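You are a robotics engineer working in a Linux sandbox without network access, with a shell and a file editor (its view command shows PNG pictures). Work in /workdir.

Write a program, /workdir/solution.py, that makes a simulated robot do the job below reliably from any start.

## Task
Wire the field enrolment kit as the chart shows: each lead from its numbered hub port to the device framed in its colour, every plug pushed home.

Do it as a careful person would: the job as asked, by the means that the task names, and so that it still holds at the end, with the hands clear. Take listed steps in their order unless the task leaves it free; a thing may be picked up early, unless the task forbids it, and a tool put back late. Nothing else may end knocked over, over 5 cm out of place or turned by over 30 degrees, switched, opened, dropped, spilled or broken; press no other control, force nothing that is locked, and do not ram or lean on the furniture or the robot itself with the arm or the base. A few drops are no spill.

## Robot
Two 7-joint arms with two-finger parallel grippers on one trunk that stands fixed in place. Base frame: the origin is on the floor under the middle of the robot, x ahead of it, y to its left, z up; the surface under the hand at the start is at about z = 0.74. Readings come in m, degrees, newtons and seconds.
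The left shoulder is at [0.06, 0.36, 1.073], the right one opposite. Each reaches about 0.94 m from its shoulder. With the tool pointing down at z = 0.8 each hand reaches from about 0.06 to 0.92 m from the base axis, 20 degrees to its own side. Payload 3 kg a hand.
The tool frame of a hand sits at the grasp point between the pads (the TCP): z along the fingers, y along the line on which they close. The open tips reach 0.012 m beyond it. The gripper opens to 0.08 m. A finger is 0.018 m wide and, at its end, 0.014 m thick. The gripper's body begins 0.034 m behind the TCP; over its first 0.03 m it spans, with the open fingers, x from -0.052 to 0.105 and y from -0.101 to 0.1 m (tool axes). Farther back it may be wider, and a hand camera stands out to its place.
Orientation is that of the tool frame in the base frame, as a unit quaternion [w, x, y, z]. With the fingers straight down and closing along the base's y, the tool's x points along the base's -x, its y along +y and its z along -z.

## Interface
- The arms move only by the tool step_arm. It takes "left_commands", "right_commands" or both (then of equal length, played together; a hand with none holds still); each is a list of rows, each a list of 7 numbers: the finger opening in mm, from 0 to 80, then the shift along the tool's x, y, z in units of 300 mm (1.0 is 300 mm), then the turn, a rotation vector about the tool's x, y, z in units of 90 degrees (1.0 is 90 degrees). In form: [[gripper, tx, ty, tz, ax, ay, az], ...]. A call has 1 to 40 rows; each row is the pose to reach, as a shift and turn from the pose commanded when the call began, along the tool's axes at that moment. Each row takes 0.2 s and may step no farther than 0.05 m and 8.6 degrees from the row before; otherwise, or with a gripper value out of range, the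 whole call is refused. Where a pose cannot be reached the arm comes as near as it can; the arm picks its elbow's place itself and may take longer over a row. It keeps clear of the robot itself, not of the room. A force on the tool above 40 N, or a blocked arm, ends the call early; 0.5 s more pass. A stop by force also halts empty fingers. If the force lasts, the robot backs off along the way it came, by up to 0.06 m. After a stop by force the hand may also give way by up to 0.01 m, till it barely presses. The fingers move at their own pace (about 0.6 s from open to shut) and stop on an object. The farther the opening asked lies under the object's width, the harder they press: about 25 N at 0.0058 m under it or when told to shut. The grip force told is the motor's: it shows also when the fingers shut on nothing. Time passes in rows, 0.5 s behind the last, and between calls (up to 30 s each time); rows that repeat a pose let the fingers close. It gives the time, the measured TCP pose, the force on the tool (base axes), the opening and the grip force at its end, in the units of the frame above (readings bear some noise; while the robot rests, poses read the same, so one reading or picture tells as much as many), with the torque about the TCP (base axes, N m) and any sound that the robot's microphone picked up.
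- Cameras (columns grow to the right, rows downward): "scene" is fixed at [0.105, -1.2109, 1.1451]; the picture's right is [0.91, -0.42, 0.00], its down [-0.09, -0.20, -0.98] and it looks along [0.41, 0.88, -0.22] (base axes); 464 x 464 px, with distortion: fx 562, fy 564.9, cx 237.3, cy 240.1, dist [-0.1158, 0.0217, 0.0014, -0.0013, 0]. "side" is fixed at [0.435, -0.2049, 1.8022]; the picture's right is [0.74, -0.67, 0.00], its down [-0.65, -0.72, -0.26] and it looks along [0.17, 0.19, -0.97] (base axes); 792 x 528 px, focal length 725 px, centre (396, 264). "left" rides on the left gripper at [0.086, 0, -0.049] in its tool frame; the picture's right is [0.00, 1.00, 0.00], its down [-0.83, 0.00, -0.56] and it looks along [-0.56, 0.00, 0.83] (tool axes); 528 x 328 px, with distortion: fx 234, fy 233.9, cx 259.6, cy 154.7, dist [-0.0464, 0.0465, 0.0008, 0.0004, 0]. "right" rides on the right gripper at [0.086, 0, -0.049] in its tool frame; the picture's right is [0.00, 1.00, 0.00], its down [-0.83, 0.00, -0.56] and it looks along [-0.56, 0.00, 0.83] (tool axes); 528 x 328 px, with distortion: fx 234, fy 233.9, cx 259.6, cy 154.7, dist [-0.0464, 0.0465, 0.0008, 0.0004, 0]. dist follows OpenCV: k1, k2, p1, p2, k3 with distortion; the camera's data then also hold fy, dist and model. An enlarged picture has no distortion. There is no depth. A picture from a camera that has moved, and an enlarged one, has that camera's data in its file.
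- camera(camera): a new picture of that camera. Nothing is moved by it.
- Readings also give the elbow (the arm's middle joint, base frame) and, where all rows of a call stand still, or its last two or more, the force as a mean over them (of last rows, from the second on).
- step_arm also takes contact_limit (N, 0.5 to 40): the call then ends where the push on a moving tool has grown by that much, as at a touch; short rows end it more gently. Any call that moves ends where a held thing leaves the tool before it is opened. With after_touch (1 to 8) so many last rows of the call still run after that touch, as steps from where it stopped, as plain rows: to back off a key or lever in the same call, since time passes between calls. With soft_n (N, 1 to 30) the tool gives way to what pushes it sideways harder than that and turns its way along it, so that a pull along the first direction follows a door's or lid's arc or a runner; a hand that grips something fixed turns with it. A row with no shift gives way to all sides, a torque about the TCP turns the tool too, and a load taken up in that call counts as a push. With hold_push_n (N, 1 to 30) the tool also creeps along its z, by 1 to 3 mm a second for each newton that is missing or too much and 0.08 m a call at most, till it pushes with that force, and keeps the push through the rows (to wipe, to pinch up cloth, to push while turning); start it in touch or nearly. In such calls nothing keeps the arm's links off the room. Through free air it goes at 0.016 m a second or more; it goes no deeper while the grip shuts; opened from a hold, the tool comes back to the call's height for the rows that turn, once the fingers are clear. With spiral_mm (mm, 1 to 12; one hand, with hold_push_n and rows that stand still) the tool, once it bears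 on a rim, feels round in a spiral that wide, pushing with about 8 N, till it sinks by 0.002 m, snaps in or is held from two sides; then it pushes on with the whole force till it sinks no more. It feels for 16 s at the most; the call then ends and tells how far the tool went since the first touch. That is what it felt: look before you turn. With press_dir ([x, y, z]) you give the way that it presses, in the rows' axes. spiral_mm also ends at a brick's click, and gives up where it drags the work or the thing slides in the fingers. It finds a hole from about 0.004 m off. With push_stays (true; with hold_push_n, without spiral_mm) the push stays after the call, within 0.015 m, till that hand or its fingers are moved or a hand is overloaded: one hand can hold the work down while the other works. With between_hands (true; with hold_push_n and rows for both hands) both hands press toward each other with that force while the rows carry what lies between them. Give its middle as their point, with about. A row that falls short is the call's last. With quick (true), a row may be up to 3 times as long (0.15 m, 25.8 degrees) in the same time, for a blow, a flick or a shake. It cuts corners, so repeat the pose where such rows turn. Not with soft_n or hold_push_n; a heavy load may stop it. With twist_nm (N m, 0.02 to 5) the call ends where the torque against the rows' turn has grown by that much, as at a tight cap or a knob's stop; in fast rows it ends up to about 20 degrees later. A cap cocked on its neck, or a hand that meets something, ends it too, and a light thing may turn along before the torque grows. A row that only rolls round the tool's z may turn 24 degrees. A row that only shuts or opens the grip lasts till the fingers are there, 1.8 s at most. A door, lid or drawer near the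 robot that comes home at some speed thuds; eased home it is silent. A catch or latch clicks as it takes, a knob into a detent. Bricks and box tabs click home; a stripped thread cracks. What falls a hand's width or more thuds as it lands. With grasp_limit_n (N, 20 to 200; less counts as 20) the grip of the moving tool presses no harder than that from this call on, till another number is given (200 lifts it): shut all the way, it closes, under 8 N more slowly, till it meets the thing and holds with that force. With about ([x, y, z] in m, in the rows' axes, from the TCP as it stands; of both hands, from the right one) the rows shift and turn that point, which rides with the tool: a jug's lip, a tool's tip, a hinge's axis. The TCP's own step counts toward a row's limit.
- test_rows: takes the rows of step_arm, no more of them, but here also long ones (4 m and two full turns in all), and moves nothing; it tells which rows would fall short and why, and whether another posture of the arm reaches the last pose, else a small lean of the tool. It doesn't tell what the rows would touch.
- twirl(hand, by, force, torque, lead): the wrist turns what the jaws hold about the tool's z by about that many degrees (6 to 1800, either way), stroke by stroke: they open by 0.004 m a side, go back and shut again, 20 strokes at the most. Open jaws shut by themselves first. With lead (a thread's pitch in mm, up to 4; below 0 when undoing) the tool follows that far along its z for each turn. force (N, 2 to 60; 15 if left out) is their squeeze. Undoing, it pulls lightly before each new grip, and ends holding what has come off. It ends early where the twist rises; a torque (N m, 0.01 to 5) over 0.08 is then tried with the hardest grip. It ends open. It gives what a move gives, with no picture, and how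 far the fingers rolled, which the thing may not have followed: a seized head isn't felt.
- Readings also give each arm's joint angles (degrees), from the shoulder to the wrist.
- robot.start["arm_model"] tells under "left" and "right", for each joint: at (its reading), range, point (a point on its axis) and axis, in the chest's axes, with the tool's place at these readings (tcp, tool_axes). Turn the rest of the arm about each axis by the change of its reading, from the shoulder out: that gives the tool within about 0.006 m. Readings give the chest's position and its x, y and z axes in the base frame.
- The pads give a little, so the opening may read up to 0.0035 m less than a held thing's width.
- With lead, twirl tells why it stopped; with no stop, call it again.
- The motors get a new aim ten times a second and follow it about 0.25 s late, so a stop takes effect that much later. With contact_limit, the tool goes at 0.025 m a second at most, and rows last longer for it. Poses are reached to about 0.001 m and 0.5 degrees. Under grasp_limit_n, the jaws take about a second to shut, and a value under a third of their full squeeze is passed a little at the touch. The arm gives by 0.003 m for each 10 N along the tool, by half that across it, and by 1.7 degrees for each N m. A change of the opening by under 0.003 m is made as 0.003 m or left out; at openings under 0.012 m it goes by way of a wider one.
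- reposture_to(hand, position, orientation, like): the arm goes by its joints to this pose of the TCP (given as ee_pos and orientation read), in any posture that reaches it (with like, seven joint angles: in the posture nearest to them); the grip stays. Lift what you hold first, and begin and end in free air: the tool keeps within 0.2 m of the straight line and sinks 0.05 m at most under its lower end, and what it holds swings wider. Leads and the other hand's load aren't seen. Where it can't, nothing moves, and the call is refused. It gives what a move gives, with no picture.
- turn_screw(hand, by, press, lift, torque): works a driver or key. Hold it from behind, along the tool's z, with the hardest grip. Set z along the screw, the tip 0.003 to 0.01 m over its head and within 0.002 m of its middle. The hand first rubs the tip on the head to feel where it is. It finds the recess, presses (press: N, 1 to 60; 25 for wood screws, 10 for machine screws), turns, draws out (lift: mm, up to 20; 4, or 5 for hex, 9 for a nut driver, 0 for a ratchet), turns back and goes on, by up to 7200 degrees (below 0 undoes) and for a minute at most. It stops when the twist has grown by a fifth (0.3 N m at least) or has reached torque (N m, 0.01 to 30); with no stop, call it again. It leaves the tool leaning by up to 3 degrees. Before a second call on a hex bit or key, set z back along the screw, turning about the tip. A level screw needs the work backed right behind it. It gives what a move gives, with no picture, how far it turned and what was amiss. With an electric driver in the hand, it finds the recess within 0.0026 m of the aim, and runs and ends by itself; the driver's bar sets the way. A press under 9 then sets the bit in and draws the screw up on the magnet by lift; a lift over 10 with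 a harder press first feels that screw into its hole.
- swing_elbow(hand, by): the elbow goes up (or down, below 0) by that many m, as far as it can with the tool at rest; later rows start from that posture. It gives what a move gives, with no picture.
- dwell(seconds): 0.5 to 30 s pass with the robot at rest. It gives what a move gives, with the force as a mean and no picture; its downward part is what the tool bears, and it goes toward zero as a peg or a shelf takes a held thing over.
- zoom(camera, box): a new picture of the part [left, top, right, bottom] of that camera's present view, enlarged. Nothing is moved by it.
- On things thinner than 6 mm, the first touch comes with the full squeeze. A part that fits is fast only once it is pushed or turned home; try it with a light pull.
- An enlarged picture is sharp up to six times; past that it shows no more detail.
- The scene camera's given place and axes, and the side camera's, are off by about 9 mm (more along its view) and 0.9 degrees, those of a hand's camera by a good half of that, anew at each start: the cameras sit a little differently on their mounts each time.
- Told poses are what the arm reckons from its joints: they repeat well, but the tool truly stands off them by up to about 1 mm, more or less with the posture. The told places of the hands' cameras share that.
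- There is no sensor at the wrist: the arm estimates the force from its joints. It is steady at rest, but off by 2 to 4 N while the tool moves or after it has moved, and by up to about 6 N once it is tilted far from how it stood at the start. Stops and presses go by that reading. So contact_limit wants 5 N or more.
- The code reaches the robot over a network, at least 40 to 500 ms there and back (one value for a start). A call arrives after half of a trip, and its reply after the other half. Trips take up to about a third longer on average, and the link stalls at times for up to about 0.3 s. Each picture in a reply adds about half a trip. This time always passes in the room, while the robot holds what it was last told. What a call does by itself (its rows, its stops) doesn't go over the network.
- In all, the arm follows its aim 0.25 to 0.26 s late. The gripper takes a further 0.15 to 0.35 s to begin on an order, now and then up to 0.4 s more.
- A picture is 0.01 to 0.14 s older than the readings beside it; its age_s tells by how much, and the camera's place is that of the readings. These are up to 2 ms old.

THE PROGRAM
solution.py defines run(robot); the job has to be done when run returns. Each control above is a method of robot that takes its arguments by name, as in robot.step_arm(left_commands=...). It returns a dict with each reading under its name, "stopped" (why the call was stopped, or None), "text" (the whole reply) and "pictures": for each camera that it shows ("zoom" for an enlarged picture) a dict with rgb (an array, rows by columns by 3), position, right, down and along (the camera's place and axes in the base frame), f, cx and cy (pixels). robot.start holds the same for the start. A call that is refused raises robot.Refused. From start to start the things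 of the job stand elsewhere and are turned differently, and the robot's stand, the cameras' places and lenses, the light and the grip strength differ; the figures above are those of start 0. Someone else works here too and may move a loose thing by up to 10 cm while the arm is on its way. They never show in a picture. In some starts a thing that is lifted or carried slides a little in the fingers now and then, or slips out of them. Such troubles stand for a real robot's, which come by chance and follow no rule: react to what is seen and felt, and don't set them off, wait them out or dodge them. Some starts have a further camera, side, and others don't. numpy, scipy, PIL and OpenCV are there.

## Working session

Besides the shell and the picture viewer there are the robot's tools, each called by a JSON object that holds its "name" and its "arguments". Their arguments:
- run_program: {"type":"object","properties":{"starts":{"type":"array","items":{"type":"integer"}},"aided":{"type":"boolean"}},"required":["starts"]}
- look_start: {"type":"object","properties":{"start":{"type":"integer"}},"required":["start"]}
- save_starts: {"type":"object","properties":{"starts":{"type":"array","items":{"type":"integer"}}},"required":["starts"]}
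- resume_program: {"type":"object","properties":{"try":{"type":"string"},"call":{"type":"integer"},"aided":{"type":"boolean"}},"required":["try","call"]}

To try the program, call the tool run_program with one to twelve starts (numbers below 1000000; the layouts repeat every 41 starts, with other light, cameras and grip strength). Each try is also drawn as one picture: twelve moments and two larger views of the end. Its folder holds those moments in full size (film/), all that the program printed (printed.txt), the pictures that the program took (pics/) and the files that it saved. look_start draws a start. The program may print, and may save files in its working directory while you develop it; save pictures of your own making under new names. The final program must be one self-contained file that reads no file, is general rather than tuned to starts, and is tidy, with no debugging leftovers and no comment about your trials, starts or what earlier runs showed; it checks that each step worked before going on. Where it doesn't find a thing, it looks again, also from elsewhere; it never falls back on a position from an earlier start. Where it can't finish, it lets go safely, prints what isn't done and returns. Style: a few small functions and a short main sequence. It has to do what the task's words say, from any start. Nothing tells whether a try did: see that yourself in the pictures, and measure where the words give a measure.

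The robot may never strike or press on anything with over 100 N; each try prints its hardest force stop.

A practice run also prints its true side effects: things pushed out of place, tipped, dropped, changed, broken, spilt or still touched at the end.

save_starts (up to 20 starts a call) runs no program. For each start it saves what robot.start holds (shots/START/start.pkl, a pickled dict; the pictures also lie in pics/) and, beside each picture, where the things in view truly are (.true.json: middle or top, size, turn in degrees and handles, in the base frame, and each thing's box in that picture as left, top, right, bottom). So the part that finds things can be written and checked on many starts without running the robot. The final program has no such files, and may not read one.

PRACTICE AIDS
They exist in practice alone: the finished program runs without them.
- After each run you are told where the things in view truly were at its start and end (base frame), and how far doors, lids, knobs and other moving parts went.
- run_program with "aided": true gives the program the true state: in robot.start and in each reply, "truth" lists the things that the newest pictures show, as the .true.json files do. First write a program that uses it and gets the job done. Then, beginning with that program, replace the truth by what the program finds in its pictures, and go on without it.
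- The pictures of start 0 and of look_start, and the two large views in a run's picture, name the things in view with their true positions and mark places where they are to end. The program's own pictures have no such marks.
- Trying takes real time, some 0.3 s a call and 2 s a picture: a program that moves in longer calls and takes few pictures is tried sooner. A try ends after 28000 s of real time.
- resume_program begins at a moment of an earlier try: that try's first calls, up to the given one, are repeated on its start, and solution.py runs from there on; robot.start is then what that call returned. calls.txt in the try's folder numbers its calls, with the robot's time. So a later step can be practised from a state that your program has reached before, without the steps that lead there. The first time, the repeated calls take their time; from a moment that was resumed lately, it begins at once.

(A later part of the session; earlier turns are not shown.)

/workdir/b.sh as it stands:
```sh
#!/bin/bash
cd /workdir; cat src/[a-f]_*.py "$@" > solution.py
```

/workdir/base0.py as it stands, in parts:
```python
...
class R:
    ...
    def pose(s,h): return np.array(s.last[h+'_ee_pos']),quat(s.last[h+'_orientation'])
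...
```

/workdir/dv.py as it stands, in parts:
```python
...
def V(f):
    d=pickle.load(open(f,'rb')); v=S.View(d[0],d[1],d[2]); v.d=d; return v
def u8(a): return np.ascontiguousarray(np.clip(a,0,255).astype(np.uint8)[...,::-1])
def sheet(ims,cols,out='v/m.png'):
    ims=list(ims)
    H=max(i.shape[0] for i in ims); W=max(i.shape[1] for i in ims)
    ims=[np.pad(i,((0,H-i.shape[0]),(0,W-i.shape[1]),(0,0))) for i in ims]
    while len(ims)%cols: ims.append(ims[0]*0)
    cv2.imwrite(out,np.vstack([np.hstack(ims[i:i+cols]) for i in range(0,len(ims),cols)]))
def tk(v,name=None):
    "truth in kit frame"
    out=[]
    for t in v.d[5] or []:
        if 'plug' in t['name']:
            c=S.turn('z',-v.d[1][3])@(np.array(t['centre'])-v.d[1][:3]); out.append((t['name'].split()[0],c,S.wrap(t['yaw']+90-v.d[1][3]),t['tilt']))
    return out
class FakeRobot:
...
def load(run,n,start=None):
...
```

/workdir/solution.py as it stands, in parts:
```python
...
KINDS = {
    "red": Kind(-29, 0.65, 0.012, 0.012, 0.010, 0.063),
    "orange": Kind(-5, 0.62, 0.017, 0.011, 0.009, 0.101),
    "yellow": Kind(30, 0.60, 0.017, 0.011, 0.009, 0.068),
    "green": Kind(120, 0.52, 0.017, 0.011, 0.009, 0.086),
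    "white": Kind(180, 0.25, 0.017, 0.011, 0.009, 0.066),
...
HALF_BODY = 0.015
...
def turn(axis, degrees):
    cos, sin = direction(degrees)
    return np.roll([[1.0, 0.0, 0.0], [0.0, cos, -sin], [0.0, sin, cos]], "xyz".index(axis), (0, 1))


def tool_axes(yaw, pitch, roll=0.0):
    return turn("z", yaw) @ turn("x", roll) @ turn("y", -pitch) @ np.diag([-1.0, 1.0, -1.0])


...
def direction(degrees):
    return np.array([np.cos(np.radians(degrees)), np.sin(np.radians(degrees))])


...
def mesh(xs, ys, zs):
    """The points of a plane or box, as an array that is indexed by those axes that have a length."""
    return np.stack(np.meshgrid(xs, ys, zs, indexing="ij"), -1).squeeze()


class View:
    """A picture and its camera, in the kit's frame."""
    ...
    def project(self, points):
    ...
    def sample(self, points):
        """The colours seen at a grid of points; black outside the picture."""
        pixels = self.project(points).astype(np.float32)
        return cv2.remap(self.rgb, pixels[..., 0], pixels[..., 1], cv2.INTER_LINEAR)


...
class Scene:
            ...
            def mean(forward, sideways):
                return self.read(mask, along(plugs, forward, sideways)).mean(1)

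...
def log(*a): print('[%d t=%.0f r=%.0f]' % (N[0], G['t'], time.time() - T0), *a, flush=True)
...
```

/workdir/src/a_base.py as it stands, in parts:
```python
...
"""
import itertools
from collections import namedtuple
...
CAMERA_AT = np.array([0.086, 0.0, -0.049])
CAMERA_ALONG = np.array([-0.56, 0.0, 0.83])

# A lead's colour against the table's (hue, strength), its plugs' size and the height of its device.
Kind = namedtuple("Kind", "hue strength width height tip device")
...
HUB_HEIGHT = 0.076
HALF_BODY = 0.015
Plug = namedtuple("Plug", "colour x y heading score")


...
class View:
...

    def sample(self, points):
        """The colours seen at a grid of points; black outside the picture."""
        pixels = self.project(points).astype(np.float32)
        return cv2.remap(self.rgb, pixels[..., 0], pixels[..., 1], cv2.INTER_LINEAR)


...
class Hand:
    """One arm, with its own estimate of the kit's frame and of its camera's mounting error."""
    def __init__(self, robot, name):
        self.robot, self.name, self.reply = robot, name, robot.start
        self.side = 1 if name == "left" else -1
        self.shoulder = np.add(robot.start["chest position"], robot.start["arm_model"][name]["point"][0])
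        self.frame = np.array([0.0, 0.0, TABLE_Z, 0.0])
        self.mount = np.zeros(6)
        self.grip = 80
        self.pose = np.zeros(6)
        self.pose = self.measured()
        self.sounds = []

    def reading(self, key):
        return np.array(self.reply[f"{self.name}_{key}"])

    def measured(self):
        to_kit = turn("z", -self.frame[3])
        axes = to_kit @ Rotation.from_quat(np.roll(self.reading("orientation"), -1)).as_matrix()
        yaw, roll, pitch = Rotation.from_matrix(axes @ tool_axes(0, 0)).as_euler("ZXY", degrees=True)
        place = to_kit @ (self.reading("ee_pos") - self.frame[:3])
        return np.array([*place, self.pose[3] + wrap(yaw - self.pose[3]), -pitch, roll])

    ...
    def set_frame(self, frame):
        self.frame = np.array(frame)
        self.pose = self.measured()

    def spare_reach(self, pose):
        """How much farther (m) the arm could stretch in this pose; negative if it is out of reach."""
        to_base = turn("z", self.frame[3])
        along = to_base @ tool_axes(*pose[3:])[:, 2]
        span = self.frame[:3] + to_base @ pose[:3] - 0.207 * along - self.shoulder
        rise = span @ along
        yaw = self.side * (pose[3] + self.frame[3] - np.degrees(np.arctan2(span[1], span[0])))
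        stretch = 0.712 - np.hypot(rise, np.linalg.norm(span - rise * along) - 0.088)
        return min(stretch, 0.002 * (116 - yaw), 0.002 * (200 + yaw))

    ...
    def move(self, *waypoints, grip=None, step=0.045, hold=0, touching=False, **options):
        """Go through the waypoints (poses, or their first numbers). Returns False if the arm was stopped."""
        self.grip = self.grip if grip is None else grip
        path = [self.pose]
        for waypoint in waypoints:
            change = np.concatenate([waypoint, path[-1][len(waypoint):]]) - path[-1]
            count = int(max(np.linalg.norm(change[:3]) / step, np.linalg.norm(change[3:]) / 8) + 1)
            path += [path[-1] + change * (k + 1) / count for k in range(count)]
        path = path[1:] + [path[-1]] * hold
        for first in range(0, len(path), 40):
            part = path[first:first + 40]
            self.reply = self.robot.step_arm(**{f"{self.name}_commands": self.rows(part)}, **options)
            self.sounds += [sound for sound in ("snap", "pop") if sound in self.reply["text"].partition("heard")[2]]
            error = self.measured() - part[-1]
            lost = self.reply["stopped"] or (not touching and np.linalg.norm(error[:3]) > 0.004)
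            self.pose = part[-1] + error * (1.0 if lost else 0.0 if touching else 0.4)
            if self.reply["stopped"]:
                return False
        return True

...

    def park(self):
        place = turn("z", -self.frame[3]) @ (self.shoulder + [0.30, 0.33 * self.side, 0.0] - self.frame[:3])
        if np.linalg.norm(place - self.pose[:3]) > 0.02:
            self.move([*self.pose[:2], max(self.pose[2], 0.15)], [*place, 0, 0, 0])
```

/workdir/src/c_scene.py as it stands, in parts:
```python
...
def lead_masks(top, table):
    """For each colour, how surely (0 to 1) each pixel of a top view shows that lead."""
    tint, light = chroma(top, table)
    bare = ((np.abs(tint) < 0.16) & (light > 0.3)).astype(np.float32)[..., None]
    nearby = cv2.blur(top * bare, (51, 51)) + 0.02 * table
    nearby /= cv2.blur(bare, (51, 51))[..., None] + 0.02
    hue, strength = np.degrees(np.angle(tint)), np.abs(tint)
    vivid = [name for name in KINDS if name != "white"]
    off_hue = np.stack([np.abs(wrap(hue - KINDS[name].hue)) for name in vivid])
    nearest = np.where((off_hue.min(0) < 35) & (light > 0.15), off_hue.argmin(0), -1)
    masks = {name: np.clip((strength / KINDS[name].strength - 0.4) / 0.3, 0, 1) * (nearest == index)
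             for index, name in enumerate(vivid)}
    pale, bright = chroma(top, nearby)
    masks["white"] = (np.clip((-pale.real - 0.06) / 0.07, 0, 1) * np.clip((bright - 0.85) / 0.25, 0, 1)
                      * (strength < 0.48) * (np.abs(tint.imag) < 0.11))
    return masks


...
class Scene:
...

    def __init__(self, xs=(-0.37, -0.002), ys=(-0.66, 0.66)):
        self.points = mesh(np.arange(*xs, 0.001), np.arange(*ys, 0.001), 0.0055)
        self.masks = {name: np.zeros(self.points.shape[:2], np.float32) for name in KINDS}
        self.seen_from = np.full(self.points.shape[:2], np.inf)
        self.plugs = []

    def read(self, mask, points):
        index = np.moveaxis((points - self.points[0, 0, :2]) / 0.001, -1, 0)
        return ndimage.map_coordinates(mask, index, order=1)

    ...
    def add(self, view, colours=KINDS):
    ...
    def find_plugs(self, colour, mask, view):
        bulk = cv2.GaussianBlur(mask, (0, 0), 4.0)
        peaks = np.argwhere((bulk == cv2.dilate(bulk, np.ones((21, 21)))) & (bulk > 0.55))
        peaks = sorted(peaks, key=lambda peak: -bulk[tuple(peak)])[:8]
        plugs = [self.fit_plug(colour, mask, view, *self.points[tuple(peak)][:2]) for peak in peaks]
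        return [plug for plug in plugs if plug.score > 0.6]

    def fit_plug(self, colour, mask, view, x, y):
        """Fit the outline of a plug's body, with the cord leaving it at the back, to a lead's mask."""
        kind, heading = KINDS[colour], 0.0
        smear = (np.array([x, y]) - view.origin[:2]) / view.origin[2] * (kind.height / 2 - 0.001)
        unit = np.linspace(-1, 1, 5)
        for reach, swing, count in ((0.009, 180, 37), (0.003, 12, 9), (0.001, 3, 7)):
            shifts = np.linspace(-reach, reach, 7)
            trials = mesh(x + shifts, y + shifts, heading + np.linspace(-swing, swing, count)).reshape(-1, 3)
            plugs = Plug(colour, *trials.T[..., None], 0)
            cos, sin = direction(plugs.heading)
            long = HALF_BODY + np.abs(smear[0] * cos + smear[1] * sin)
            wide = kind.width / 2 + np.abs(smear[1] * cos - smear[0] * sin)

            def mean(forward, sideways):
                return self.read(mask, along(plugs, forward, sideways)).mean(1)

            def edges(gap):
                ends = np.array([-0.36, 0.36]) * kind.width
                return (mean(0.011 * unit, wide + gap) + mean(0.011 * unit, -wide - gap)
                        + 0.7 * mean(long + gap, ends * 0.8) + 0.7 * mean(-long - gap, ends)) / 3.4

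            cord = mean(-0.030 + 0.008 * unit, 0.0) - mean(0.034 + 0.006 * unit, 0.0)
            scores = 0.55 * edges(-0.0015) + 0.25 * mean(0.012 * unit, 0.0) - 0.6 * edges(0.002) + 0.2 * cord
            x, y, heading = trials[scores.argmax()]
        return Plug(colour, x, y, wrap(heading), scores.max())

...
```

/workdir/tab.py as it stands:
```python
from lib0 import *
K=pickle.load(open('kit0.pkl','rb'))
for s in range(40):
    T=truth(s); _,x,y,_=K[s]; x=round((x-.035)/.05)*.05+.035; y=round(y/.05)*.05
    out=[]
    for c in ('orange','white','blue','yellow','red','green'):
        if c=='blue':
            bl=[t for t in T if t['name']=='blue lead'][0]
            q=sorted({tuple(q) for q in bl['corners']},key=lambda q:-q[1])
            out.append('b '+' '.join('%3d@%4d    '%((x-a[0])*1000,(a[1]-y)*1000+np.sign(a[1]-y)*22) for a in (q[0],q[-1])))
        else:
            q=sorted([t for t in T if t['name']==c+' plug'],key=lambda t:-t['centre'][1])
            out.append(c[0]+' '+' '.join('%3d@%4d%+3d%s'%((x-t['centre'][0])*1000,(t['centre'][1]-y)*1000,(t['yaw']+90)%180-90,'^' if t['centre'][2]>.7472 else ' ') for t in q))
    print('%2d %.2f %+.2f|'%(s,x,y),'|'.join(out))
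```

```bash
cd /workdir && python3 tab.py; python3 - <<'E'
from dv import *
K=pickle.load(open('kit0.pkl','rb'))
dev=dict(red=.3598,green=.2782,orange=.1974,yellow=-.1974,white=-.2773,blue=-.3574,purple=-.4375)
chart=['red','orange','white','green','yellow','purple','blue']
seen=set()
for s in range(40):
    _,x,y,_=K[s]; x=round((x-.035)/.05)*.05+.035; y=round(y/.05)*.05
    if (round(x,3),round(y,2)) in seen: continue
    seen.add((round(x,3),round(y,2)))
    r=FakeRobot(s); hands=[S.Hand(r,'left'),S.Hand(r,'right')]
    for h in hands: h.set_frame([x,y,.74,0])
    out=[]
    for h in hands:
        for pitch in (14,30):
            ys=np.arange(-.5,.5,.01); ok=[yy for yy in ys if h.spare_reach(np.array([-.021,yy,.05,0,pitch,0]))>0]
            out.append('%s%d sock %5.2f..%5.2f'%(h.name[0],pitch,min(ok),max(ok)))
        ok=[yy for yy in ys if h.spare_reach(np.array([-.15,yy,.015,-90*h.side,14,0]))>0]
        out.append('pick %5.2f..%5.2f'%(min(ok),max(ok)))
    print(s,'%.3f %.2f'%(x,y),' | '.join(out))
E
```

```text
 0 0.79 -0.10| o  26@ 354 -2   43@-190 -5^|w  50@ 282 +2   33@-263 +1 |b  90@ 272      91@-272    |y 145@ 158 +9   47@-371 -5 |r 213@ 192+15  178@-351 +2 |g 172@ 338 -6  254@-198 -2 
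 1 0.74 -0.05| o 118@ 251 +2  104@-293 +8 |w  74@ 270-18   70@-264 -8 |b  40@ 375      93@-166    |y 167@ 307 +4  156@-234+12 |r 174@ 200 +5  135@-343 -1 |g 271@ 347 +1  264@-198 +1 
 2 0.69 +0.00| o  28@ 175 +0   29@-370 +0 |w  41@ 258 -1   46@-287 -1 |b  90@ 272      90@-272    |y 179@ 313 +4  153@-228 +1 |r 105@ 380 -9  184@-155 +0 |g 256@ 277 -2  271@-266 -2 
 3 0.74 +0.05| o 112@ 200 +1   73@-344 +5 |w  53@ 368 -2   72@-177 -2 |b  17@ 300      12@-243    |y 124@ 300 -3  149@-244 -3 |r 186@ 273 -4  186@-272 +0 |g 269@ 280 -1  278@-265 -1 
 4 0.79 +0.00| o 115@ 282 +0  114@-263 +0 |w  27@ 186 +2   11@-359 +2 |b  87@ 196     100@-348    |y 159@ 298 +0  158@-247 +0 |r 187@ 383 +1  181@-163 +1 |g 284@ 256 +1  278@-289 +1 
 5 0.79 +0.10| o  11@ 188 -5   97@-344 +5 |w 105@ 270 +2   55@-262 +0 |b  58@ 341      15@-197    |y 148@ 288 +0  144@-257 +0 |r 228@ 345 +4  187@-199 +4 |g 247@ 186 -7  238@-352 -1 
 6 0.74 +0.00| o 122@ 272 +0  122@-273 +0 |w  48@ 330 +2   40@-213 -2 |b  90@ 272      90@-272    |y  21@ 164 -2   79@-378 -6 |r 191@ 171 -3  215@-374 -3 |g 173@ 378-14  270@-142 -5 
 7 0.69 +0.10| o  95@ 284 -2  118@-260 -2 |w  86@ 348 +3   50@-195 +4 |b  38@ 172      26@-372    |y  35@ 328 +4  162@-191-16 |r 173@ 179 +5  129@-365 +5 |g 228@ 346 +5  279@-168+28 
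 8 0.64 -0.10| o 138@ 360 +2  121@-184 +2 |w  56@ 237 -4   92@-305 -4 |b  75@ 150      44@-392    |y 164@ 279 +2  150@-265 +2 |r 188@ 200 +2  170@-345 +2 |g 259@ 293 -2  276@-251 -2 
 9 0.64 +0.00| o  35@ 345 -1   43@-199 -7 |w  69@ 187 +1   71@-357 -5 |b  71@ 391      99@-152    |y 132@ 347 -3  156@-197 -3 |r 183@ 151 -3  214@-394 -3 |g 222@ 344 -7  288@-197 -7 
10 0.69 +0.05| o  51@ 352 -8  136@-186-10 |w  17@ 238 -1   26@-307 -1 |b  98@ 195     111@-348    |y 154@ 272 +0  154@-273 +0 |r 186@ 273 +0  186@-273 +0 |g 199@ 375 -8  272@-165 -8 
11 0.59 +0.50| o  23@ 170 +1   17@-375 +1 |w  64@ 242 +1  122@-298 -1 |b 102@ 173      99@-368    |y 114@ 340 +7   32@-197 +7 |r 188@ 176 +5  141@-368 +5 |g 275@ 258 +3  288@-287 -2 
12 0.79 +0.00| o  95@ 352-14  130@-191 -4 |w  69@ 183 -2   84@-361 -6 |b  85@ 271      90@-272    |y 182@ 309 +2  165@-236 +2 |r 222@ 387 +3  190@-158 +3 |g 287@ 200 +7  217@-341 +7 
13 0.69 +0.05| o 133@ 352+11   42@-184 +4 |w  26@ 246 +0   25@-299 -1 |b  74@ 260      91@-277    |y 146@ 173 +4  109@-370 +4 |r 207@ 195 +1  195@-351 +1 |g 269@ 231 -3  296@-313 -3 
14 0.74 -0.05| o 121@ 279 +4  108@-265 +1 |w  43@ 270 -7   53@-274 +0 |b 111@ 366      39@-169    |y  18@ 167-19  104@-355-10 |r 186@ 273 +0  186@-273 +0 |g 268@ 226 +1  261@-318 +1 
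15 0.64 +0.05| o  94@ 309 -2  115@-236 -2 |w  18@ 235 -3   56@-309 -5 |b  94@ 126      29@-405    |y 169@ 170 -3  194@-373-11 |r  32@ 165 -1  108@-371 -7 |g 252@ 345 +0  248@-200 +0 
16 0.74 -0.05| o 116@ 232 +2  102@-312 +1 |w  58@ 190 +2   35@-354 +2 |b  22@ 366      21@-177    |y 164@ 253 -1  177@-292 -1 |r 121@ 382 -2  141@-162 -2 |g 239@ 150 -4  270@-394 -3 
17 0.79 -0.05| o 113@ 172 +4   75@-370 -1 |w  44@ 283 -2   50@-262 -1 |b  90@ 271     109@-269    |y  24@ 168 -8  119@-359 -3 |r 186@ 273 +0  186@-273 +0 |g 230@ 351 -6  289@-191 -6 
18 0.69 +0.05| o  54@ 348 -6  116@-193 -6 |w 101@ 356 +2   33@-184 +7 |b  90@ 284      88@-253    |y 170@ 267 +1  160@-278 +1 |r 180@ 184 -1  194@-361 -1 |g 293@ 185 +2  277@-360 +2 
19 0.59 +0.10| o  82@ 382 +5   37@-161 +7 |w  50@ 276 +4   15@-268 +0 |b  94@ 167      56@-375    |y 165@ 334 +2  146@-209 +2 |r 230@ 348 +4  192@-194 +4 |g 263@ 303 +1  253@-242 +1 
20 0.59 -0.10| o  98@ 280 -2  116@-264 -2 |w  62@ 180 +1   42@-365 +2 |b  83@ 187      83@-356    |y 133@ 288 -2  149@-257 -2 |r 164@ 357 -3  190@-187 -3 |g 261@ 288 -3  292@-256 -3 
21 0.64 +0.00| o  14@ 353-11   97@-182 +4 |w  88@ 353 +6   52@-191 +4 |b  91@ 272      88@-270    |y 143@ 194 +1  109@-350 +2 |r 204@ 202 -4  161@-339 +5 |g 295@ 204 +6  234@-338 +6 
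22 0.74 +0.00| o 136@ 171 -1  148@-373 -1 |w  57@ 266 +2   33@-276 +3 |b 100@ 351      28@-186    |y 152@ 281 -2  171@-264 -2 |r  16@ 162 -9  113@-373-10 |g 174@ 169-32  230@-359 +1 
23 0.64 -0.10| o  88@ 375 +0  121@-167 -4 |w  19@ 234 -7   80@-306 -6 |b 153@ 356      34@-172    |y 119@ 287-12  143@-257 -1 |r 216@ 367 +2  196@-178 +2 |g 277@ 266 +1  296@-278 -2 
24 0.79 -0.05| o 152@ 367 +2  158@-173-19 |w  53@ 301 +3   28@-244 +3 |b  90@ 272      90@-272    |y 160@ 261 +0  173@-283 -2 |r 192@ 184 +2   99@-352 +7 |g 257@ 284 -2  279@-261 -2 
25 0.69 -0.05| o  70@ 182 +4   87@-362 -5 |w  29@ 271 +2   24@-274 +0 |b  90@ 272      90@-272    |y 165@ 181 -1  171@-364 -1 |r 258@ 362 +8  182@-178 +8 |g 299@ 256 +3  272@-287 -2 
26 0.69 -0.10| o  37@ 356-21  134@-178 -9 |w  46@ 268 -2   74@-273 +4 |b  34@ 158     125@-371    |y 147@ 274 -2  161@-270 -1 |r 112@ 355-16   30@-163 +4 |g 295@ 331 +3  267@-213 +3 
27 0.74 +0.05| o  42@ 347 -4  130@-190-12 |w  71@ 223+20   30@-312 +5 |b 106@ 182     117@-358    |y 109@ 323 +3   19@-211 +3 |r 186@ 273 +0  186@-273 +0 |g 213@ 376 -4  248@-167 -4 
28 0.74 -0.15| o 120@ 295 -6  109@-247 +1 |w  10@ 187 -3   79@-353 -7 |b  12@ 358      29@-185    |y  75@ 374+12  148@-133+22 |r 186@ 273 +0  186@-272 +0 |g 227@ 350 -5  274@-193 -5 
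29 0.74 -0.05| o 111@ 277 +0  114@-268 +0 |w  64@ 272 +7   16@-267 -8 |b  29@ 351      27@-188    |y  15@ 164 -5   56@-378 -3 |r 186@ 273 +0  186@-273 +0 |g 239@ 353+19  267@-172 +3 
30 0.79 +0.00| o  28@ 196 +0   81@-344 -5 |w  99@ 285 +8   58@-255+14 |b 103@ 154      15@-380    |y 159@ 341-13  150@-179-24 |r 110@ 370-10  202@-168-10 |g 260@ 188 +5  215@-353 +5 
31 0.64 +0.00| o 139@ 352+11   57@-185 -1 |w  47@ 290 +2   25@-254 +2 |b  22@ 171     136@-360    |y 140@ 251 -1  150@-293 -1 |r 186@ 273 +0  186@-273 +0 |g 292@ 165 +4  257@-379 +4 
32 0.64 +0.10| o 114@ 309 +0   95@-235 +6 |w  12@ 196 -2   35@-347 -2 |b  29@ 361      39@-182    |y 169@ 146 +8   97@-394 +8 |r 193@ 358 +1  183@-188 +1 |g 227@ 242-16  263@-287 +5 
33 0.74 +0.00| o 116@ 168 +5   67@-374 +5 |w  75@ 359 +5   29@-184 +5 |b  90@ 272      90@-272    |y 140@ 284 +0  145@-261 +0 |r  42@ 194 -9  125@-346 -9 |g 284@ 360 +0  283@-185 +0 
34 0.64 -0.05| o 114@ 297 -1  120@-248 -1 |w  65@ 217 -3   92@-327 -3 |b  47@ 347      44@-197    |y 150@ 266 -2  166@-279 -2 |r  85@ 373 -2  108@-172 -2 |g 184@ 347 -6  262@-187 +2 
35 0.64 -0.05| o  21@ 246-28^ 122@-273 +0 |w  86@ 325+12   83@-205+18 |b  35@ 200      99@-335    |y 170@ 264 +0  170@-281 +0 |r 127@ 336 +9   14@-195+11 |g 229@ 217-16  287@-324 -4 
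36 0.64 +0.05| o 122@ 272 +0  122@-273 +0 |w  40@ 322 +0   38@-222 +0 |b  90@ 272      90@-272    |y 150@ 344 -8  151@-199 -3 |r 190@ 185 +2  171@-360 +2 |g 167@ 348-11  290@-181 -3 
37 0.54 -0.05| o 107@ 360 +8   23@-178 +9 |w  73@ 208 -2   84@-336 -3 |b 147@ 345     109@-197    |y 154@ 272 +0  154@-273 +0 |r 177@ 196 -1  245@-336 +0 |g 269@ 179+10  180@-358+14 
38 0.54 -0.05| o 110@ 299 +1   20@-230 -5 |w  64@ 168 +1   63@-376 +0 |b  59@ 389     102@-153    |y 161@ 237 +4  119@-307 +4 |r 180@ 166 +4  145@-379 +4 |g 250@ 159 +2  256@-385 +0 
39 0.69 +0.05| o 123@ 273 +0  122@-273 +0 |w  33@ 301 +1   21@-242 -9 |b  90@ 272      90@-272    |y 108@ 360 -4   66@-162-24 |r 193@ 172 -4  234@-371 -5 |g 300@ 241 +1  287@-303 +1 
0 0.785 -0.10 l14 sock  0.02.. 0.49 | l30 sock -0.03.. 0.49 | pick -0.12.. 0.49 | r14 sock -0.50.. 0.18 | r30 sock -0.50.. 0.23 | pick -0.50.. 0.32
1 0.735 -0.05 l14 sock -0.10.. 0.49 | l30 sock -0.14.. 0.49 | pick -0.22.. 0.49 | r14 sock -0.50.. 0.20 | r30 sock -0.50.. 0.24 | pick -0.50.. 0.32
2 0.685 0.00 l14 sock -0.20.. 0.49 | l30 sock -0.24.. 0.49 | pick -0.31.. 0.49 | r14 sock -0.50.. 0.20 | r30 sock -0.50.. 0.24 | pick -0.50.. 0.31
3 0.735 0.05 l14 sock -0.20.. 0.49 | l30 sock -0.24.. 0.49 | pick -0.32.. 0.49 | r14 sock -0.50.. 0.10 | r30 sock -0.50.. 0.14 | pick -0.50.. 0.22
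4 0.785 0.00 l14 sock -0.08.. 0.49 | l30 sock -0.13.. 0.49 | pick -0.22.. 0.49 | r14 sock -0.50.. 0.08 | r30 sock -0.50.. 0.13 | pick -0.50.. 0.22
5 0.785 0.10 l14 sock -0.18.. 0.49 | l30 sock -0.23.. 0.49 | pick -0.32.. 0.49 | r14 sock -0.50..-0.02 | r30 sock -0.50.. 0.03 | pick -0.50.. 0.12
6 0.735 0.00 l14 sock -0.15.. 0.49 | l30 sock -0.19.. 0.49 | pick -0.27.. 0.49 | r14 sock -0.50.. 0.15 | r30 sock -0.50.. 0.19 | pick -0.50.. 0.27
7 0.685 0.10 l14 sock -0.30.. 0.49 | l30 sock -0.34.. 0.49 | pick -0.41.. 0.49 | r14 sock -0.50.. 0.10 | r30 sock -0.50.. 0.14 | pick -0.50.. 0.21
8 0.635 -0.10 l14 sock -0.15.. 0.49 | l30 sock -0.18.. 0.49 | pick -0.25.. 0.49 | r14 sock -0.50.. 0.35 | r30 sock -0.50.. 0.38 | pick -0.50.. 0.45
9 0.635 0.00 l14 sock -0.25.. 0.49 | l30 sock -0.28.. 0.49 | pick -0.35.. 0.49 | r14 sock -0.50.. 0.25 | r30 sock -0.50.. 0.28 | pick -0.50.. 0.35
10 0.685 0.05 l14 sock -0.25.. 0.49 | l30 sock -0.29.. 0.49 | pick -0.36.. 0.49 | r14 sock -0.50.. 0.15 | r30 sock -0.50.. 0.19 | pick -0.50.. 0.26
11 0.585 0.50 l14 sock -0.50.. 0.49 | l30 sock -0.50.. 0.49 | pick -0.50.. 0.49 | r14 sock -0.50..-0.21 | r30 sock -0.50..-0.19 | pick -0.50..-0.13
15 0.635 0.05 l14 sock -0.30.. 0.49 | l30 sock -0.33.. 0.49 | pick -0.40.. 0.49 | r14 sock -0.50.. 0.20 | r30 sock -0.50.. 0.23 | pick -0.50.. 0.30
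17 0.785 -0.05 l14 sock -0.03.. 0.49 | l30 sock -0.08.. 0.49 | pick -0.17.. 0.49 | r14 sock -0.50.. 0.13 | r30 sock -0.50.. 0.18 | pick -0.50.. 0.27
19 0.585 0.10 l14 sock -0.39.. 0.49 | l30 sock -0.41.. 0.49 | pick -0.47.. 0.49 | r14 sock -0.50.. 0.19 | r30 sock -0.50.. 0.21 | pick -0.50.. 0.27
20 0.585 -0.10 l14 sock -0.19.. 0.49 | l30 sock -0.21.. 0.49 | pick -0.27.. 0.49 | r14 sock -0.50.. 0.39 | r30 sock -0.50.. 0.41 | pick -0.50.. 0.47
25 0.685 -0.05 l14 sock -0.15.. 0.49 | l30 sock -0.19.. 0.49 | pick -0.26.. 0.49 | r14 sock -0.50.. 0.25 | r30 sock -0.50.. 0.29 | pick -0.50.. 0.36
26 0.685 -0.10 l14 sock -0.10.. 0.49 | l30 sock -0.14.. 0.49 | pick -0.21.. 0.49 | r14 sock -0.50.. 0.30 | r30 sock -0.50.. 0.34 | pick -0.50.. 0.41
28 0.735 -0.15 l14 sock  0.00.. 0.49 | l30 sock -0.04.. 0.49 | pick -0.12.. 0.49 | r14 sock -0.50.. 0.30 | r30 sock -0.50.. 0.34 | pick -0.50.. 0.42
32 0.635 0.10 l14 sock -0.35.. 0.49 | l30 sock -0.38.. 0.49 | pick -0.45.. 0.49 | r14 sock -0.50.. 0.15 | r30 sock -0.50.. 0.18 | pick -0.50.. 0.25
34 0.635 -0.05 l14 sock -0.20.. 0.49 | l30 sock -0.23.. 0.49 | pick -0.30.. 0.49 | r14 sock -0.50.. 0.30 | r30 sock -0.50.. 0.33 | pick -0.50.. 0.40
37 0.535 -0.05 l14 sock -0.27.. 0.49 | l30 sock -0.29.. 0.49 | pick -0.35.. 0.49 | r14 sock -0.50.. 0.37 | r30 sock -0.50.. 0.39 | pick -0.50.. 0.45
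```

```bash
cd /workdir && cat > t_held.py <<'E'
from dv import *
from solution import *
import sys
def see_held(view, pose, back, rise, kind):
    pivot = pose[:3] + 0.008 * tool_axes(*pose[3:])[:, 2]
    middle = pose[:3] + [back, 0, -rise] - pivot
    lifts, tilts = np.arange(-0.007, 0.007, 0.00025), np.arange(-12, 60, 1.0)
    cos, sin = direction(tilts)
    sideways = kind.width * np.array([-0.38, -0.31, 0.31, 0.38])
    smooth = View(dict(view.picture, rgb=cv2.GaussianBlur(view.rgb, (0, 0), 1.2)), np.zeros(4), np.zeros(6)); smooth.origin, smooth.axes = view.origin, view.axes
    def colours(forward, up, offset):
        x, z = middle[0] + forward, middle[2] + up
        points = pivot + mesh(0.0, sideways, lifts + offset)[:, :, None] + np.stack([x * cos - z * sin, 0 * cos, x * sin + z * cos], -1)
        return np.log(smooth.sample(points.reshape(len(sideways), -1, 3)) + 12).reshape(points.shape)
    def contrast(a, b):
        d = a - b
        return np.linalg.norm(d - 0.6 * d.mean(-1, keepdims=True), axis=-1)
    long, high = HALF_BODY - 0.0008, kind.height / 2 - 0.0003
    edges = [np.minimum(contrast(colours(f, u, 0.0005), colours(f, u, -0.0005)), 0.3).mean(0) for f, u in ((long, high), (-long, -high))]
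    inside = [colours(long, high, -0.001), colours(0, high, 0), colours(-long, high, 0), colours(-long, 0, 0), colours(-long, -high, 0.001)]
    inside = [c - c.mean(-1, keepdims=True) for c in inside]
    spread = np.linalg.norm(np.std(np.concatenate(inside), 0), axis=-1)
    score = edges[0] + edges[1] - 1.0 * spread - 0.001 * np.abs(tilts) - 8 * np.abs(lifts)[:, None]
    i, j = np.unravel_index(score.argmax(), score.shape)
    return lifts[i], tilts[j], score[i, j], edges[0][i, j], edges[1][i, j], spread[i, j]
ims=[]
for f in sorted(glob.glob('runs/012*/p*_plug_in.pkl')):
    v=V(f); pose=v.d[4]; socket,gp,back,y=v.d[6]; kind=KINDS[socket[0]]; rise=gp[2]-kind.height/2
    r=see_held(v,pose,back,rise,kind)
    t=[t for t in tk(v) if t[0]==socket[0] and np.linalg.norm(t[1]-pose[:3])<.03]
    print(f[-16:],socket,'lift %.1f tilt %.0f score %.2f (%.2f %.2f %.2f)'%(r[0]*1e3,*r[1:]), t and 'true dx %.1f dz %.1f tilt %.0f'%((t[0][1][0]-pose[0]-back)*1e3,(t[0][1][2]-pose[2]+rise)*1e3,t[0][3]-90))
    im=u8(v.rgb); pivot = pose[:3] + 0.008 * tool_axes(*pose[3:])[:, 2]; middle=pose[:3]+[back,0,-rise]-pivot
    for fw,up in ((1,1),(-1,1),(-1,-1)):
        q=[v.project(pivot+[0,0,r[0]]+turn('y',-r[1])@(middle+[fw*(HALF_BODY-.0008),s*kind.width/2,up*(kind.height/2-.0003)])) for s in (-1,1)]
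        cv2.line(im,tuple(q[0].round().astype(int).tolist()),tuple(q[1].round().astype(int).tolist()),(255,255,0),1)
    ims.append(im[::-1,::-1])
sheet(ims,3)
E
python3 t_held.py
```

```text
p094_plug_in.pkl ('white', 'hub') lift -1.2 tilt 1 score 0.38 (0.30 0.18 0.09) true dx -3.3 dz 0.6 tilt 0
p114_plug_in.pkl ('blue', 'hub') lift 0.0 tilt 0 score 0.48 (0.30 0.30 0.12) []
p133_plug_in.pkl ('yellow', 'hub') lift 0.5 tilt 0 score 0.35 (0.30 0.30 0.24) true dx -0.0 dz 0.9 tilt 0
p152_plug_in.pkl ('red', 'hub') lift 0.0 tilt 0 score 0.31 (0.30 0.28 0.27) true dx -0.8 dz 0.8 tilt 0
p238_plug_in.pkl ('yellow', 'device') lift 1.3 tilt 0 score 0.33 (0.30 0.30 0.26) true dx -0.3 dz 1.3 tilt 0
p286_plug_in.pkl ('green', 'device') lift -3.0 tilt 31 score 0.39 (0.30 0.29 0.15) true dx 2.9 dz -1.5 tilt 37
p315_plug_in.pkl ('orange', 'device') lift 1.0 tilt 0 score 0.47 (0.30 0.30 0.12) true dx 0.3 dz 0.7 tilt 0
p381_plug_in.pkl ('red', 'device') lift 0.0 tilt 0 score 0.28 (0.30 0.25 0.27) true dx -0.9 dz 0.4 tilt 0
p453_plug_in.pkl ('green', 'hub') lift 0.5 tilt 0 score 0.46 (0.30 0.30 0.13) true dx -2.0 dz 0.5 tilt 0
```

View /workdir/v/m.png

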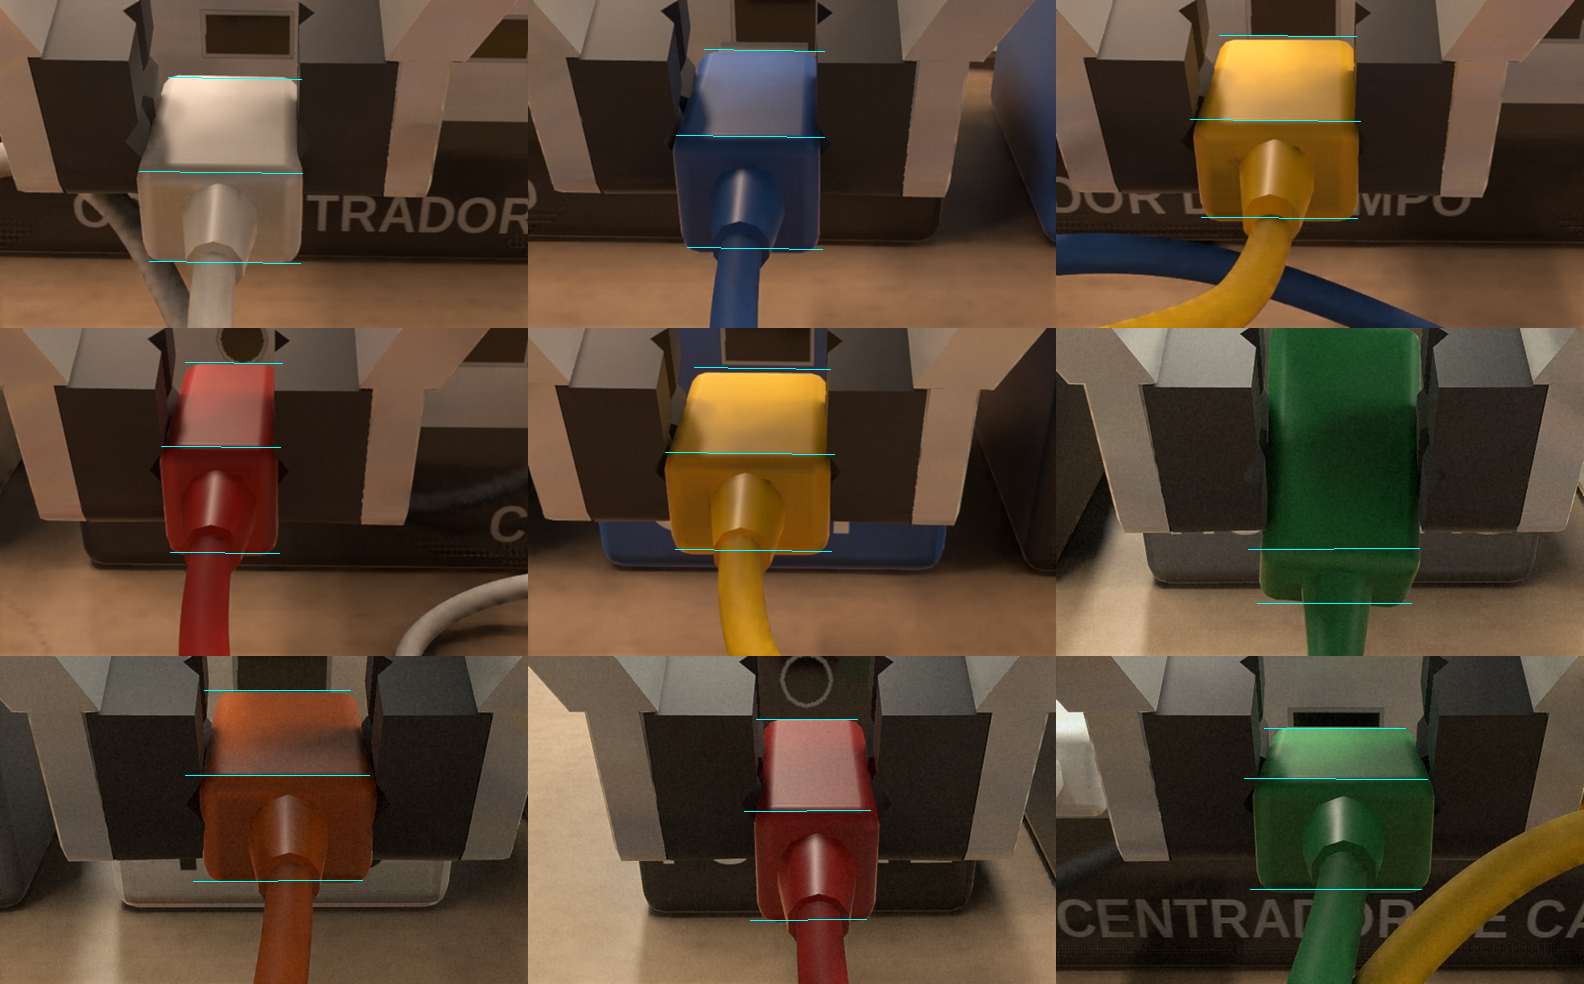

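```bash
cd /workdir && cp -r src src_v1 && python3 - <<'E'
import re
a=open('src/a_base.py').read()
a=a.replace("0.002 * (116 - yaw)","0.002 * (124 - yaw)")
a=a.replace('''    def park(self):
        place = turn("z", -self.frame[3]) @ (self.shoulder + [0.30, 0.33 * self.side, 0.0] - self.frame[:3])
''','''    def off_by(self, pose):
        return np.linalg.norm(self.measured()[:3] - pose[:3])

    def unwind(self):
        """Rise into free air and bring the arm's elbow back on top."""
        self.move([*self.pose[:2], max(self.pose[2], 0.15)], [min(self.pose[0], -0.2), self.pose[1], 0.27, 0, 0, 0])
        with contextlib.suppress(self.robot.Refused):
            self.reply = self.robot.reposture_to(hand=self.name, position=self.reading("ee_pos").tolist(),
                                                 orientation=self.reading("orientation").tolist(), like=ELBOW_ON_TOP)
        self.pose = self.measured()

    def park(self):
        place = turn("z", -self.frame[3]) @ (self.shoulder + [0.42, 0.34 * self.side, -0.1] - self.frame[:3])
''')
a=a.replace("import itertools","import contextlib\nimport itertools")
a=a.replace("CAMERA_ALONG = np.array([-0.56, 0.0, 0.83])\n","CAMERA_ALONG = np.array([-0.56, 0.0, 0.83])\nELBOW_ON_TOP = [0, 10, 0, 120, 0, 60, 0]\n")
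a=a.replace("HALF_BODY = 0.015\n","HALF_BODY = 0.015\nCORD_SPAN = 0.5\n")
a=a.replace('''        self.sounds = []
''','''        self.snapped = False
''')
a=a.replace('''            self.sounds += [sound for sound in ("snap", "pop") if sound in self.reply["text"].partition("heard")[2]]
''','''            self.snapped |= "snap" in self.reply["text"].partition("heard")[2]
''')
a=a.replace('''    def sample(self, points):
        """The colours seen at a grid of points; black outside the picture."""
        pixels = self.project(points).astype(np.float32)
        return cv2.remap(self.rgb, pixels[..., 0], pixels[..., 1], cv2.INTER_LINEAR)
''','''    def sample(self, points):
        """The colours seen at a grid of points; black outside the picture."""
        pixels = self.project(points).astype(np.float32).reshape(len(points), -1, 2)
        return cv2.remap(self.rgb, pixels, None, cv2.INTER_LINEAR).reshape(np.shape(points))
''')
open('src/a_base.py','w').write(a)

c=open('src/c_scene.py').read()
c=c.replace('''    nearby = cv2.blur(top * bare, (51, 51)) + 0.02 * table
    nearby /= cv2.blur(bare, (51, 51))[..., None] + 0.02
''','''    share = cv2.blur(bare, (51, 51))
    nearby = (cv2.blur(top * bare, (51, 51)) + 0.02 * table) / (share[..., None] + 0.02)
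''')
c=c.replace('''* (strength < 0.48) * (np.abs(tint.imag) < 0.11))''','''* (strength < 0.48) * (np.abs(tint.imag) < 0.11) * (share > 0.2))''')
c=c.replace("ys=(-0.66, 0.66)","ys=(-0.55, 0.55)")
c=c.replace('''        plugs = [self.fit_plug(colour, mask, view, *self.points[tuple(peak)][:2]) for peak in peaks]
''','''        kind = KINDS[colour]
        plugs = [self.fit_plug(colour, mask, view, *self.points[tuple(peak)][:2], *section)
                 for peak in peaks for section in ((kind.width, kind.height), (kind.height, kind.width))]
''')
c=c.replace('''    def fit_plug(self, colour, mask, view, x, y):''','''    def fit_plug(self, colour, mask, view, x, y, width, height):''')
c=c.replace('''        kind, heading = KINDS[colour], 0.0
        smear = (np.array([x, y]) - view.origin[:2]) / view.origin[2] * (kind.height / 2 - 0.001)
        unit = np.linspace(-1, 1, 5)
''','''        smear = (np.array([x, y]) - view.origin[:2]) / view.origin[2] * (height / 2 - 0.001)
        unit, heading = np.linspace(-1, 1, 5), 0.0
''')
c=c.replace("wide = kind.width / 2 +","wide = width / 2 +").replace("np.array([-0.36, 0.36]) * kind.width","np.array([-0.36, 0.36]) * width")
c+='''

def edge_contrast(view, points, step):
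    """How sharply (0 to 1) the colour changes across these points, in the direction of the step."""
    change = np.log((view.sample(points + step) + 12) / (view.sample(points - step) + 12))
    size = np.linalg.norm(change - 0.6 * change.mean(-1, keepdims=True), axis=-1)
    return size / (size + 0.2)


def see_held(view, pivot, middle, kind):
    """By how much a held plug sits higher (m) and tips its nose up (degrees) about a pivot than it should."""
    view.rgb = cv2.GaussianBlur(view.rgb, (0, 0), 1.2)
    trials = mesh(np.arange(-0.007, 0.007, 0.00025), [-0.0012, 0.0, 0.0012], np.arange(-12, 60)).reshape(-1, 3)
    lift, aside, tilt = trials.T
    cos, sin = direction(tilt)

    def line(forward, up):
        x, _, z = middle - pivot + [forward, 0, up]
        points = pivot + np.stack([x * cos - z * sin, aside, x * sin + z * cos + lift], -1)
        return points[:, None] + mesh(0.0, kind.width * np.array([-0.38, -0.31, 0.31, 0.38]), 0.0)

    long, high, step = HALF_BODY - 0.0008, kind.height / 2 - 0.0003, np.array([0, 0, 0.0005])
    edges = edge_contrast(view, line(long, high), step) + edge_contrast(view, line(-long, -high), step)
    inside = np.log(12 + view.sample(np.hstack([line(long, high - 0.001), line(0, high), line(-long, high),
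                                                line(-long, 0), line(-long, 0.001 - high)])))
    mottle = np.linalg.norm((inside - inside.mean(-1, keepdims=True)).std(1), axis=-1)
    best = np.argmax(edges.mean(1) - 1.5 * mottle - 0.002 * np.abs(tilt) - 15 * np.abs(lift))
    return lift[best], tilt[best]
'''
open('src/c_scene.py','w').write(c)
E
./b.sh && cat > t_held.py <<'E'
from dv import *
from solution import *
import sys,time
ims=[]
for f in sorted(sum([glob.glob('runs/%s*/p*_plug_in.pkl'%r)+glob.glob('runs/%s*/p*_regauge.pkl'%r) for r in sys.argv[1:]],[])):
    v=V(f); pose=v.d[4]; socket,gp,back,y=v.d[6][:4]; kind=KINDS[socket[0]]; rise=gp[2]-kind.height/2 if len(v.d[6])==4 else v.d[6][4]
    im=u8(v.rgb); pivot = pose[:3] + 0.008 * tool_axes(*pose[3:])[:, 2]; middle=pose[:3]+[back,0,-rise]
    t0=time.time(); r=see_held(v,pivot,middle,kind)
    t=[t for t in tk(v) if t[0]==socket[0] and np.linalg.norm(t[1]-pose[:3])<.03]
    print(f[5:],socket,'lift %.1f tilt %.0f'%(r[0]*1e3,r[1]), t and 'true dx %.1f dz %.1f tilt %.0f'%((t[0][1][0]-pose[0]-back)*1e3,(t[0][1][2]+v.d[1][2]-.74-pose[2]+rise)*1e3,t[0][3]-90),'%.2fs'%(time.time()-t0))
    for fw,up in ((1,1),(-1,1),(-1,-1)):
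        q=[v.project(pivot+[0,0,r[0]]+turn('y',-r[1])@(middle-pivot+[fw*(HALF_BODY-.0008),s*kind.width/2,up*(kind.height/2-.0003)])) for s in (-1,1)]
        cv2.line(im,tuple(q[0].round().astype(int).tolist()),tuple(q[1].round().astype(int).tolist()),(255,255,0),1)
    im=np.ascontiguousarray(im[::-1,::-1][:,100:428]); cv2.putText(im,f[5:8]+f.split('/')[-1][:4],(3,14),0,.5,(0,255,255),1); ims.append(im)
sheet(ims,5)
E
python3 t_held.py 012; python3 - <<'E'
from dv import *
import time
for n in (34,86,231,302,409,484):
    t0=time.time(); job,sc,vs=load('012',n)
    print(n,'%.1fs'%(time.time()-t0),' '.join('%s(%.0f %.0f %.0f %.2f)' % (p.colour[:3], p.x * 1e3, p.y * 1e3, p.heading, p.score) for p in sorted(sc.plugs)))
E
```

```text
012_start0/p094_plug_in.pkl ('white', 'hub') lift -1.2 tilt 33 true dx -3.3 dz -0.1 tilt 0 0.07s
012_start0/p114_plug_in.pkl ('blue', 'hub') lift -0.2 tilt 0 [] 0.05s
012_start0/p133_plug_in.pkl ('yellow', 'hub') lift 0.3 tilt 0 true dx -0.0 dz 0.2 tilt 0 0.05s
012_start0/p152_plug_in.pkl ('red', 'hub') lift 0.8 tilt 10 true dx -0.8 dz 0.1 tilt 0 0.05s
012_start0/p238_plug_in.pkl ('yellow', 'device') lift 1.0 tilt -1 true dx -0.3 dz 0.6 tilt 0 0.05s
012_start0/p286_plug_in.pkl ('green', 'device') lift 1.3 tilt 10 true dx 2.9 dz -1.9 tilt 37 0.05s
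012_start0/p315_plug_in.pkl ('orange', 'device') lift 1.0 tilt 0 true dx 0.3 dz 0.3 tilt 0 0.05s
012_start0/p381_plug_in.pkl ('red', 'device') lift 0.0 tilt 0 true dx -0.9 dz 0.0 tilt 0 0.05s
012_start0/p453_plug_in.pkl ('green', 'hub') lift 1.8 tilt 21 true dx -2.0 dz 0.1 tilt 0 0.05s
34 0.9s blu(-89 -273 -87 0.92) blu(-88 272 88 0.96) gre(-254 -199 -93 0.97) gre(-171 340 83 0.95) ora(-42 -186 -94 0.74) ora(-25 354 86 0.96) pur(-231 -281 -98 1.00) pur(-222 263 89 1.00) red(-212 190 107 0.97) red(-177 -351 -88 0.96) whi(-47 286 90 0.87) whi(-38 -221 106 0.61) whi(-30 -263 -89 0.91) yel(-143 156 98 0.98) yel(-45 -371 -92 0.93)
86 0.7s blu(-165 271 101 0.98) blu(-161 -267 -96 0.96) gre(-254 -199 -92 0.98) gre(-172 340 81 0.96) ora(-131 -180 -102 0.88) ora(-128 355 96 0.88) pur(-231 -280 -99 1.00) pur(-222 263 88 1.00) red(-212 191 105 0.96) red(-177 -351 -88 0.97) whi(-132 293 101 0.81) whi(-123 -258 -93 0.96) yel(-149 156 102 0.98) yel(-129 -381 -84 0.97)
231 0.9s blu(-168 -311 -94 0.98) gre(-254 -199 -95 0.98) gre(-173 341 82 0.95) ora(-127 348 101 0.92) ora(-126 -179 -113 0.89) pur(-231 -281 -98 1.00) pur(-224 264 88 1.00) red(-200 230 150 0.99) whi(-126 -269 -99 0.84) yel(-129 -401 -74 0.98) yel(-65 -42 132 0.62)
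302 0.9s blu(-183 -304 -94 0.97) gre(-250 -182 -106 0.94) gre(-137 278 -27 0.88) ora(-125 -178 -112 0.88) ora(-125 349 100 0.93) pur(-239 251 66 1.00) pur(-231 -280 -99 1.00) red(-182 306 58 0.89) whi(-127 -268 -99 0.78)Traceback (most recent call last):
  File "<stdin>", line 4, in <module>
  File "/workdir/dv.py", line 25, in load
    st=pickle.load(open(run+'/s%03d.pkl'%n,'rb')); r=FakeRobot(start); hands=[]
                   ~~~~^^^^^^^^^^^^^^^^^^^^^^^^^
FileNotFoundError: [Errno 2] No such file or directory: 'runs/012_start0/s409.pkl'
```

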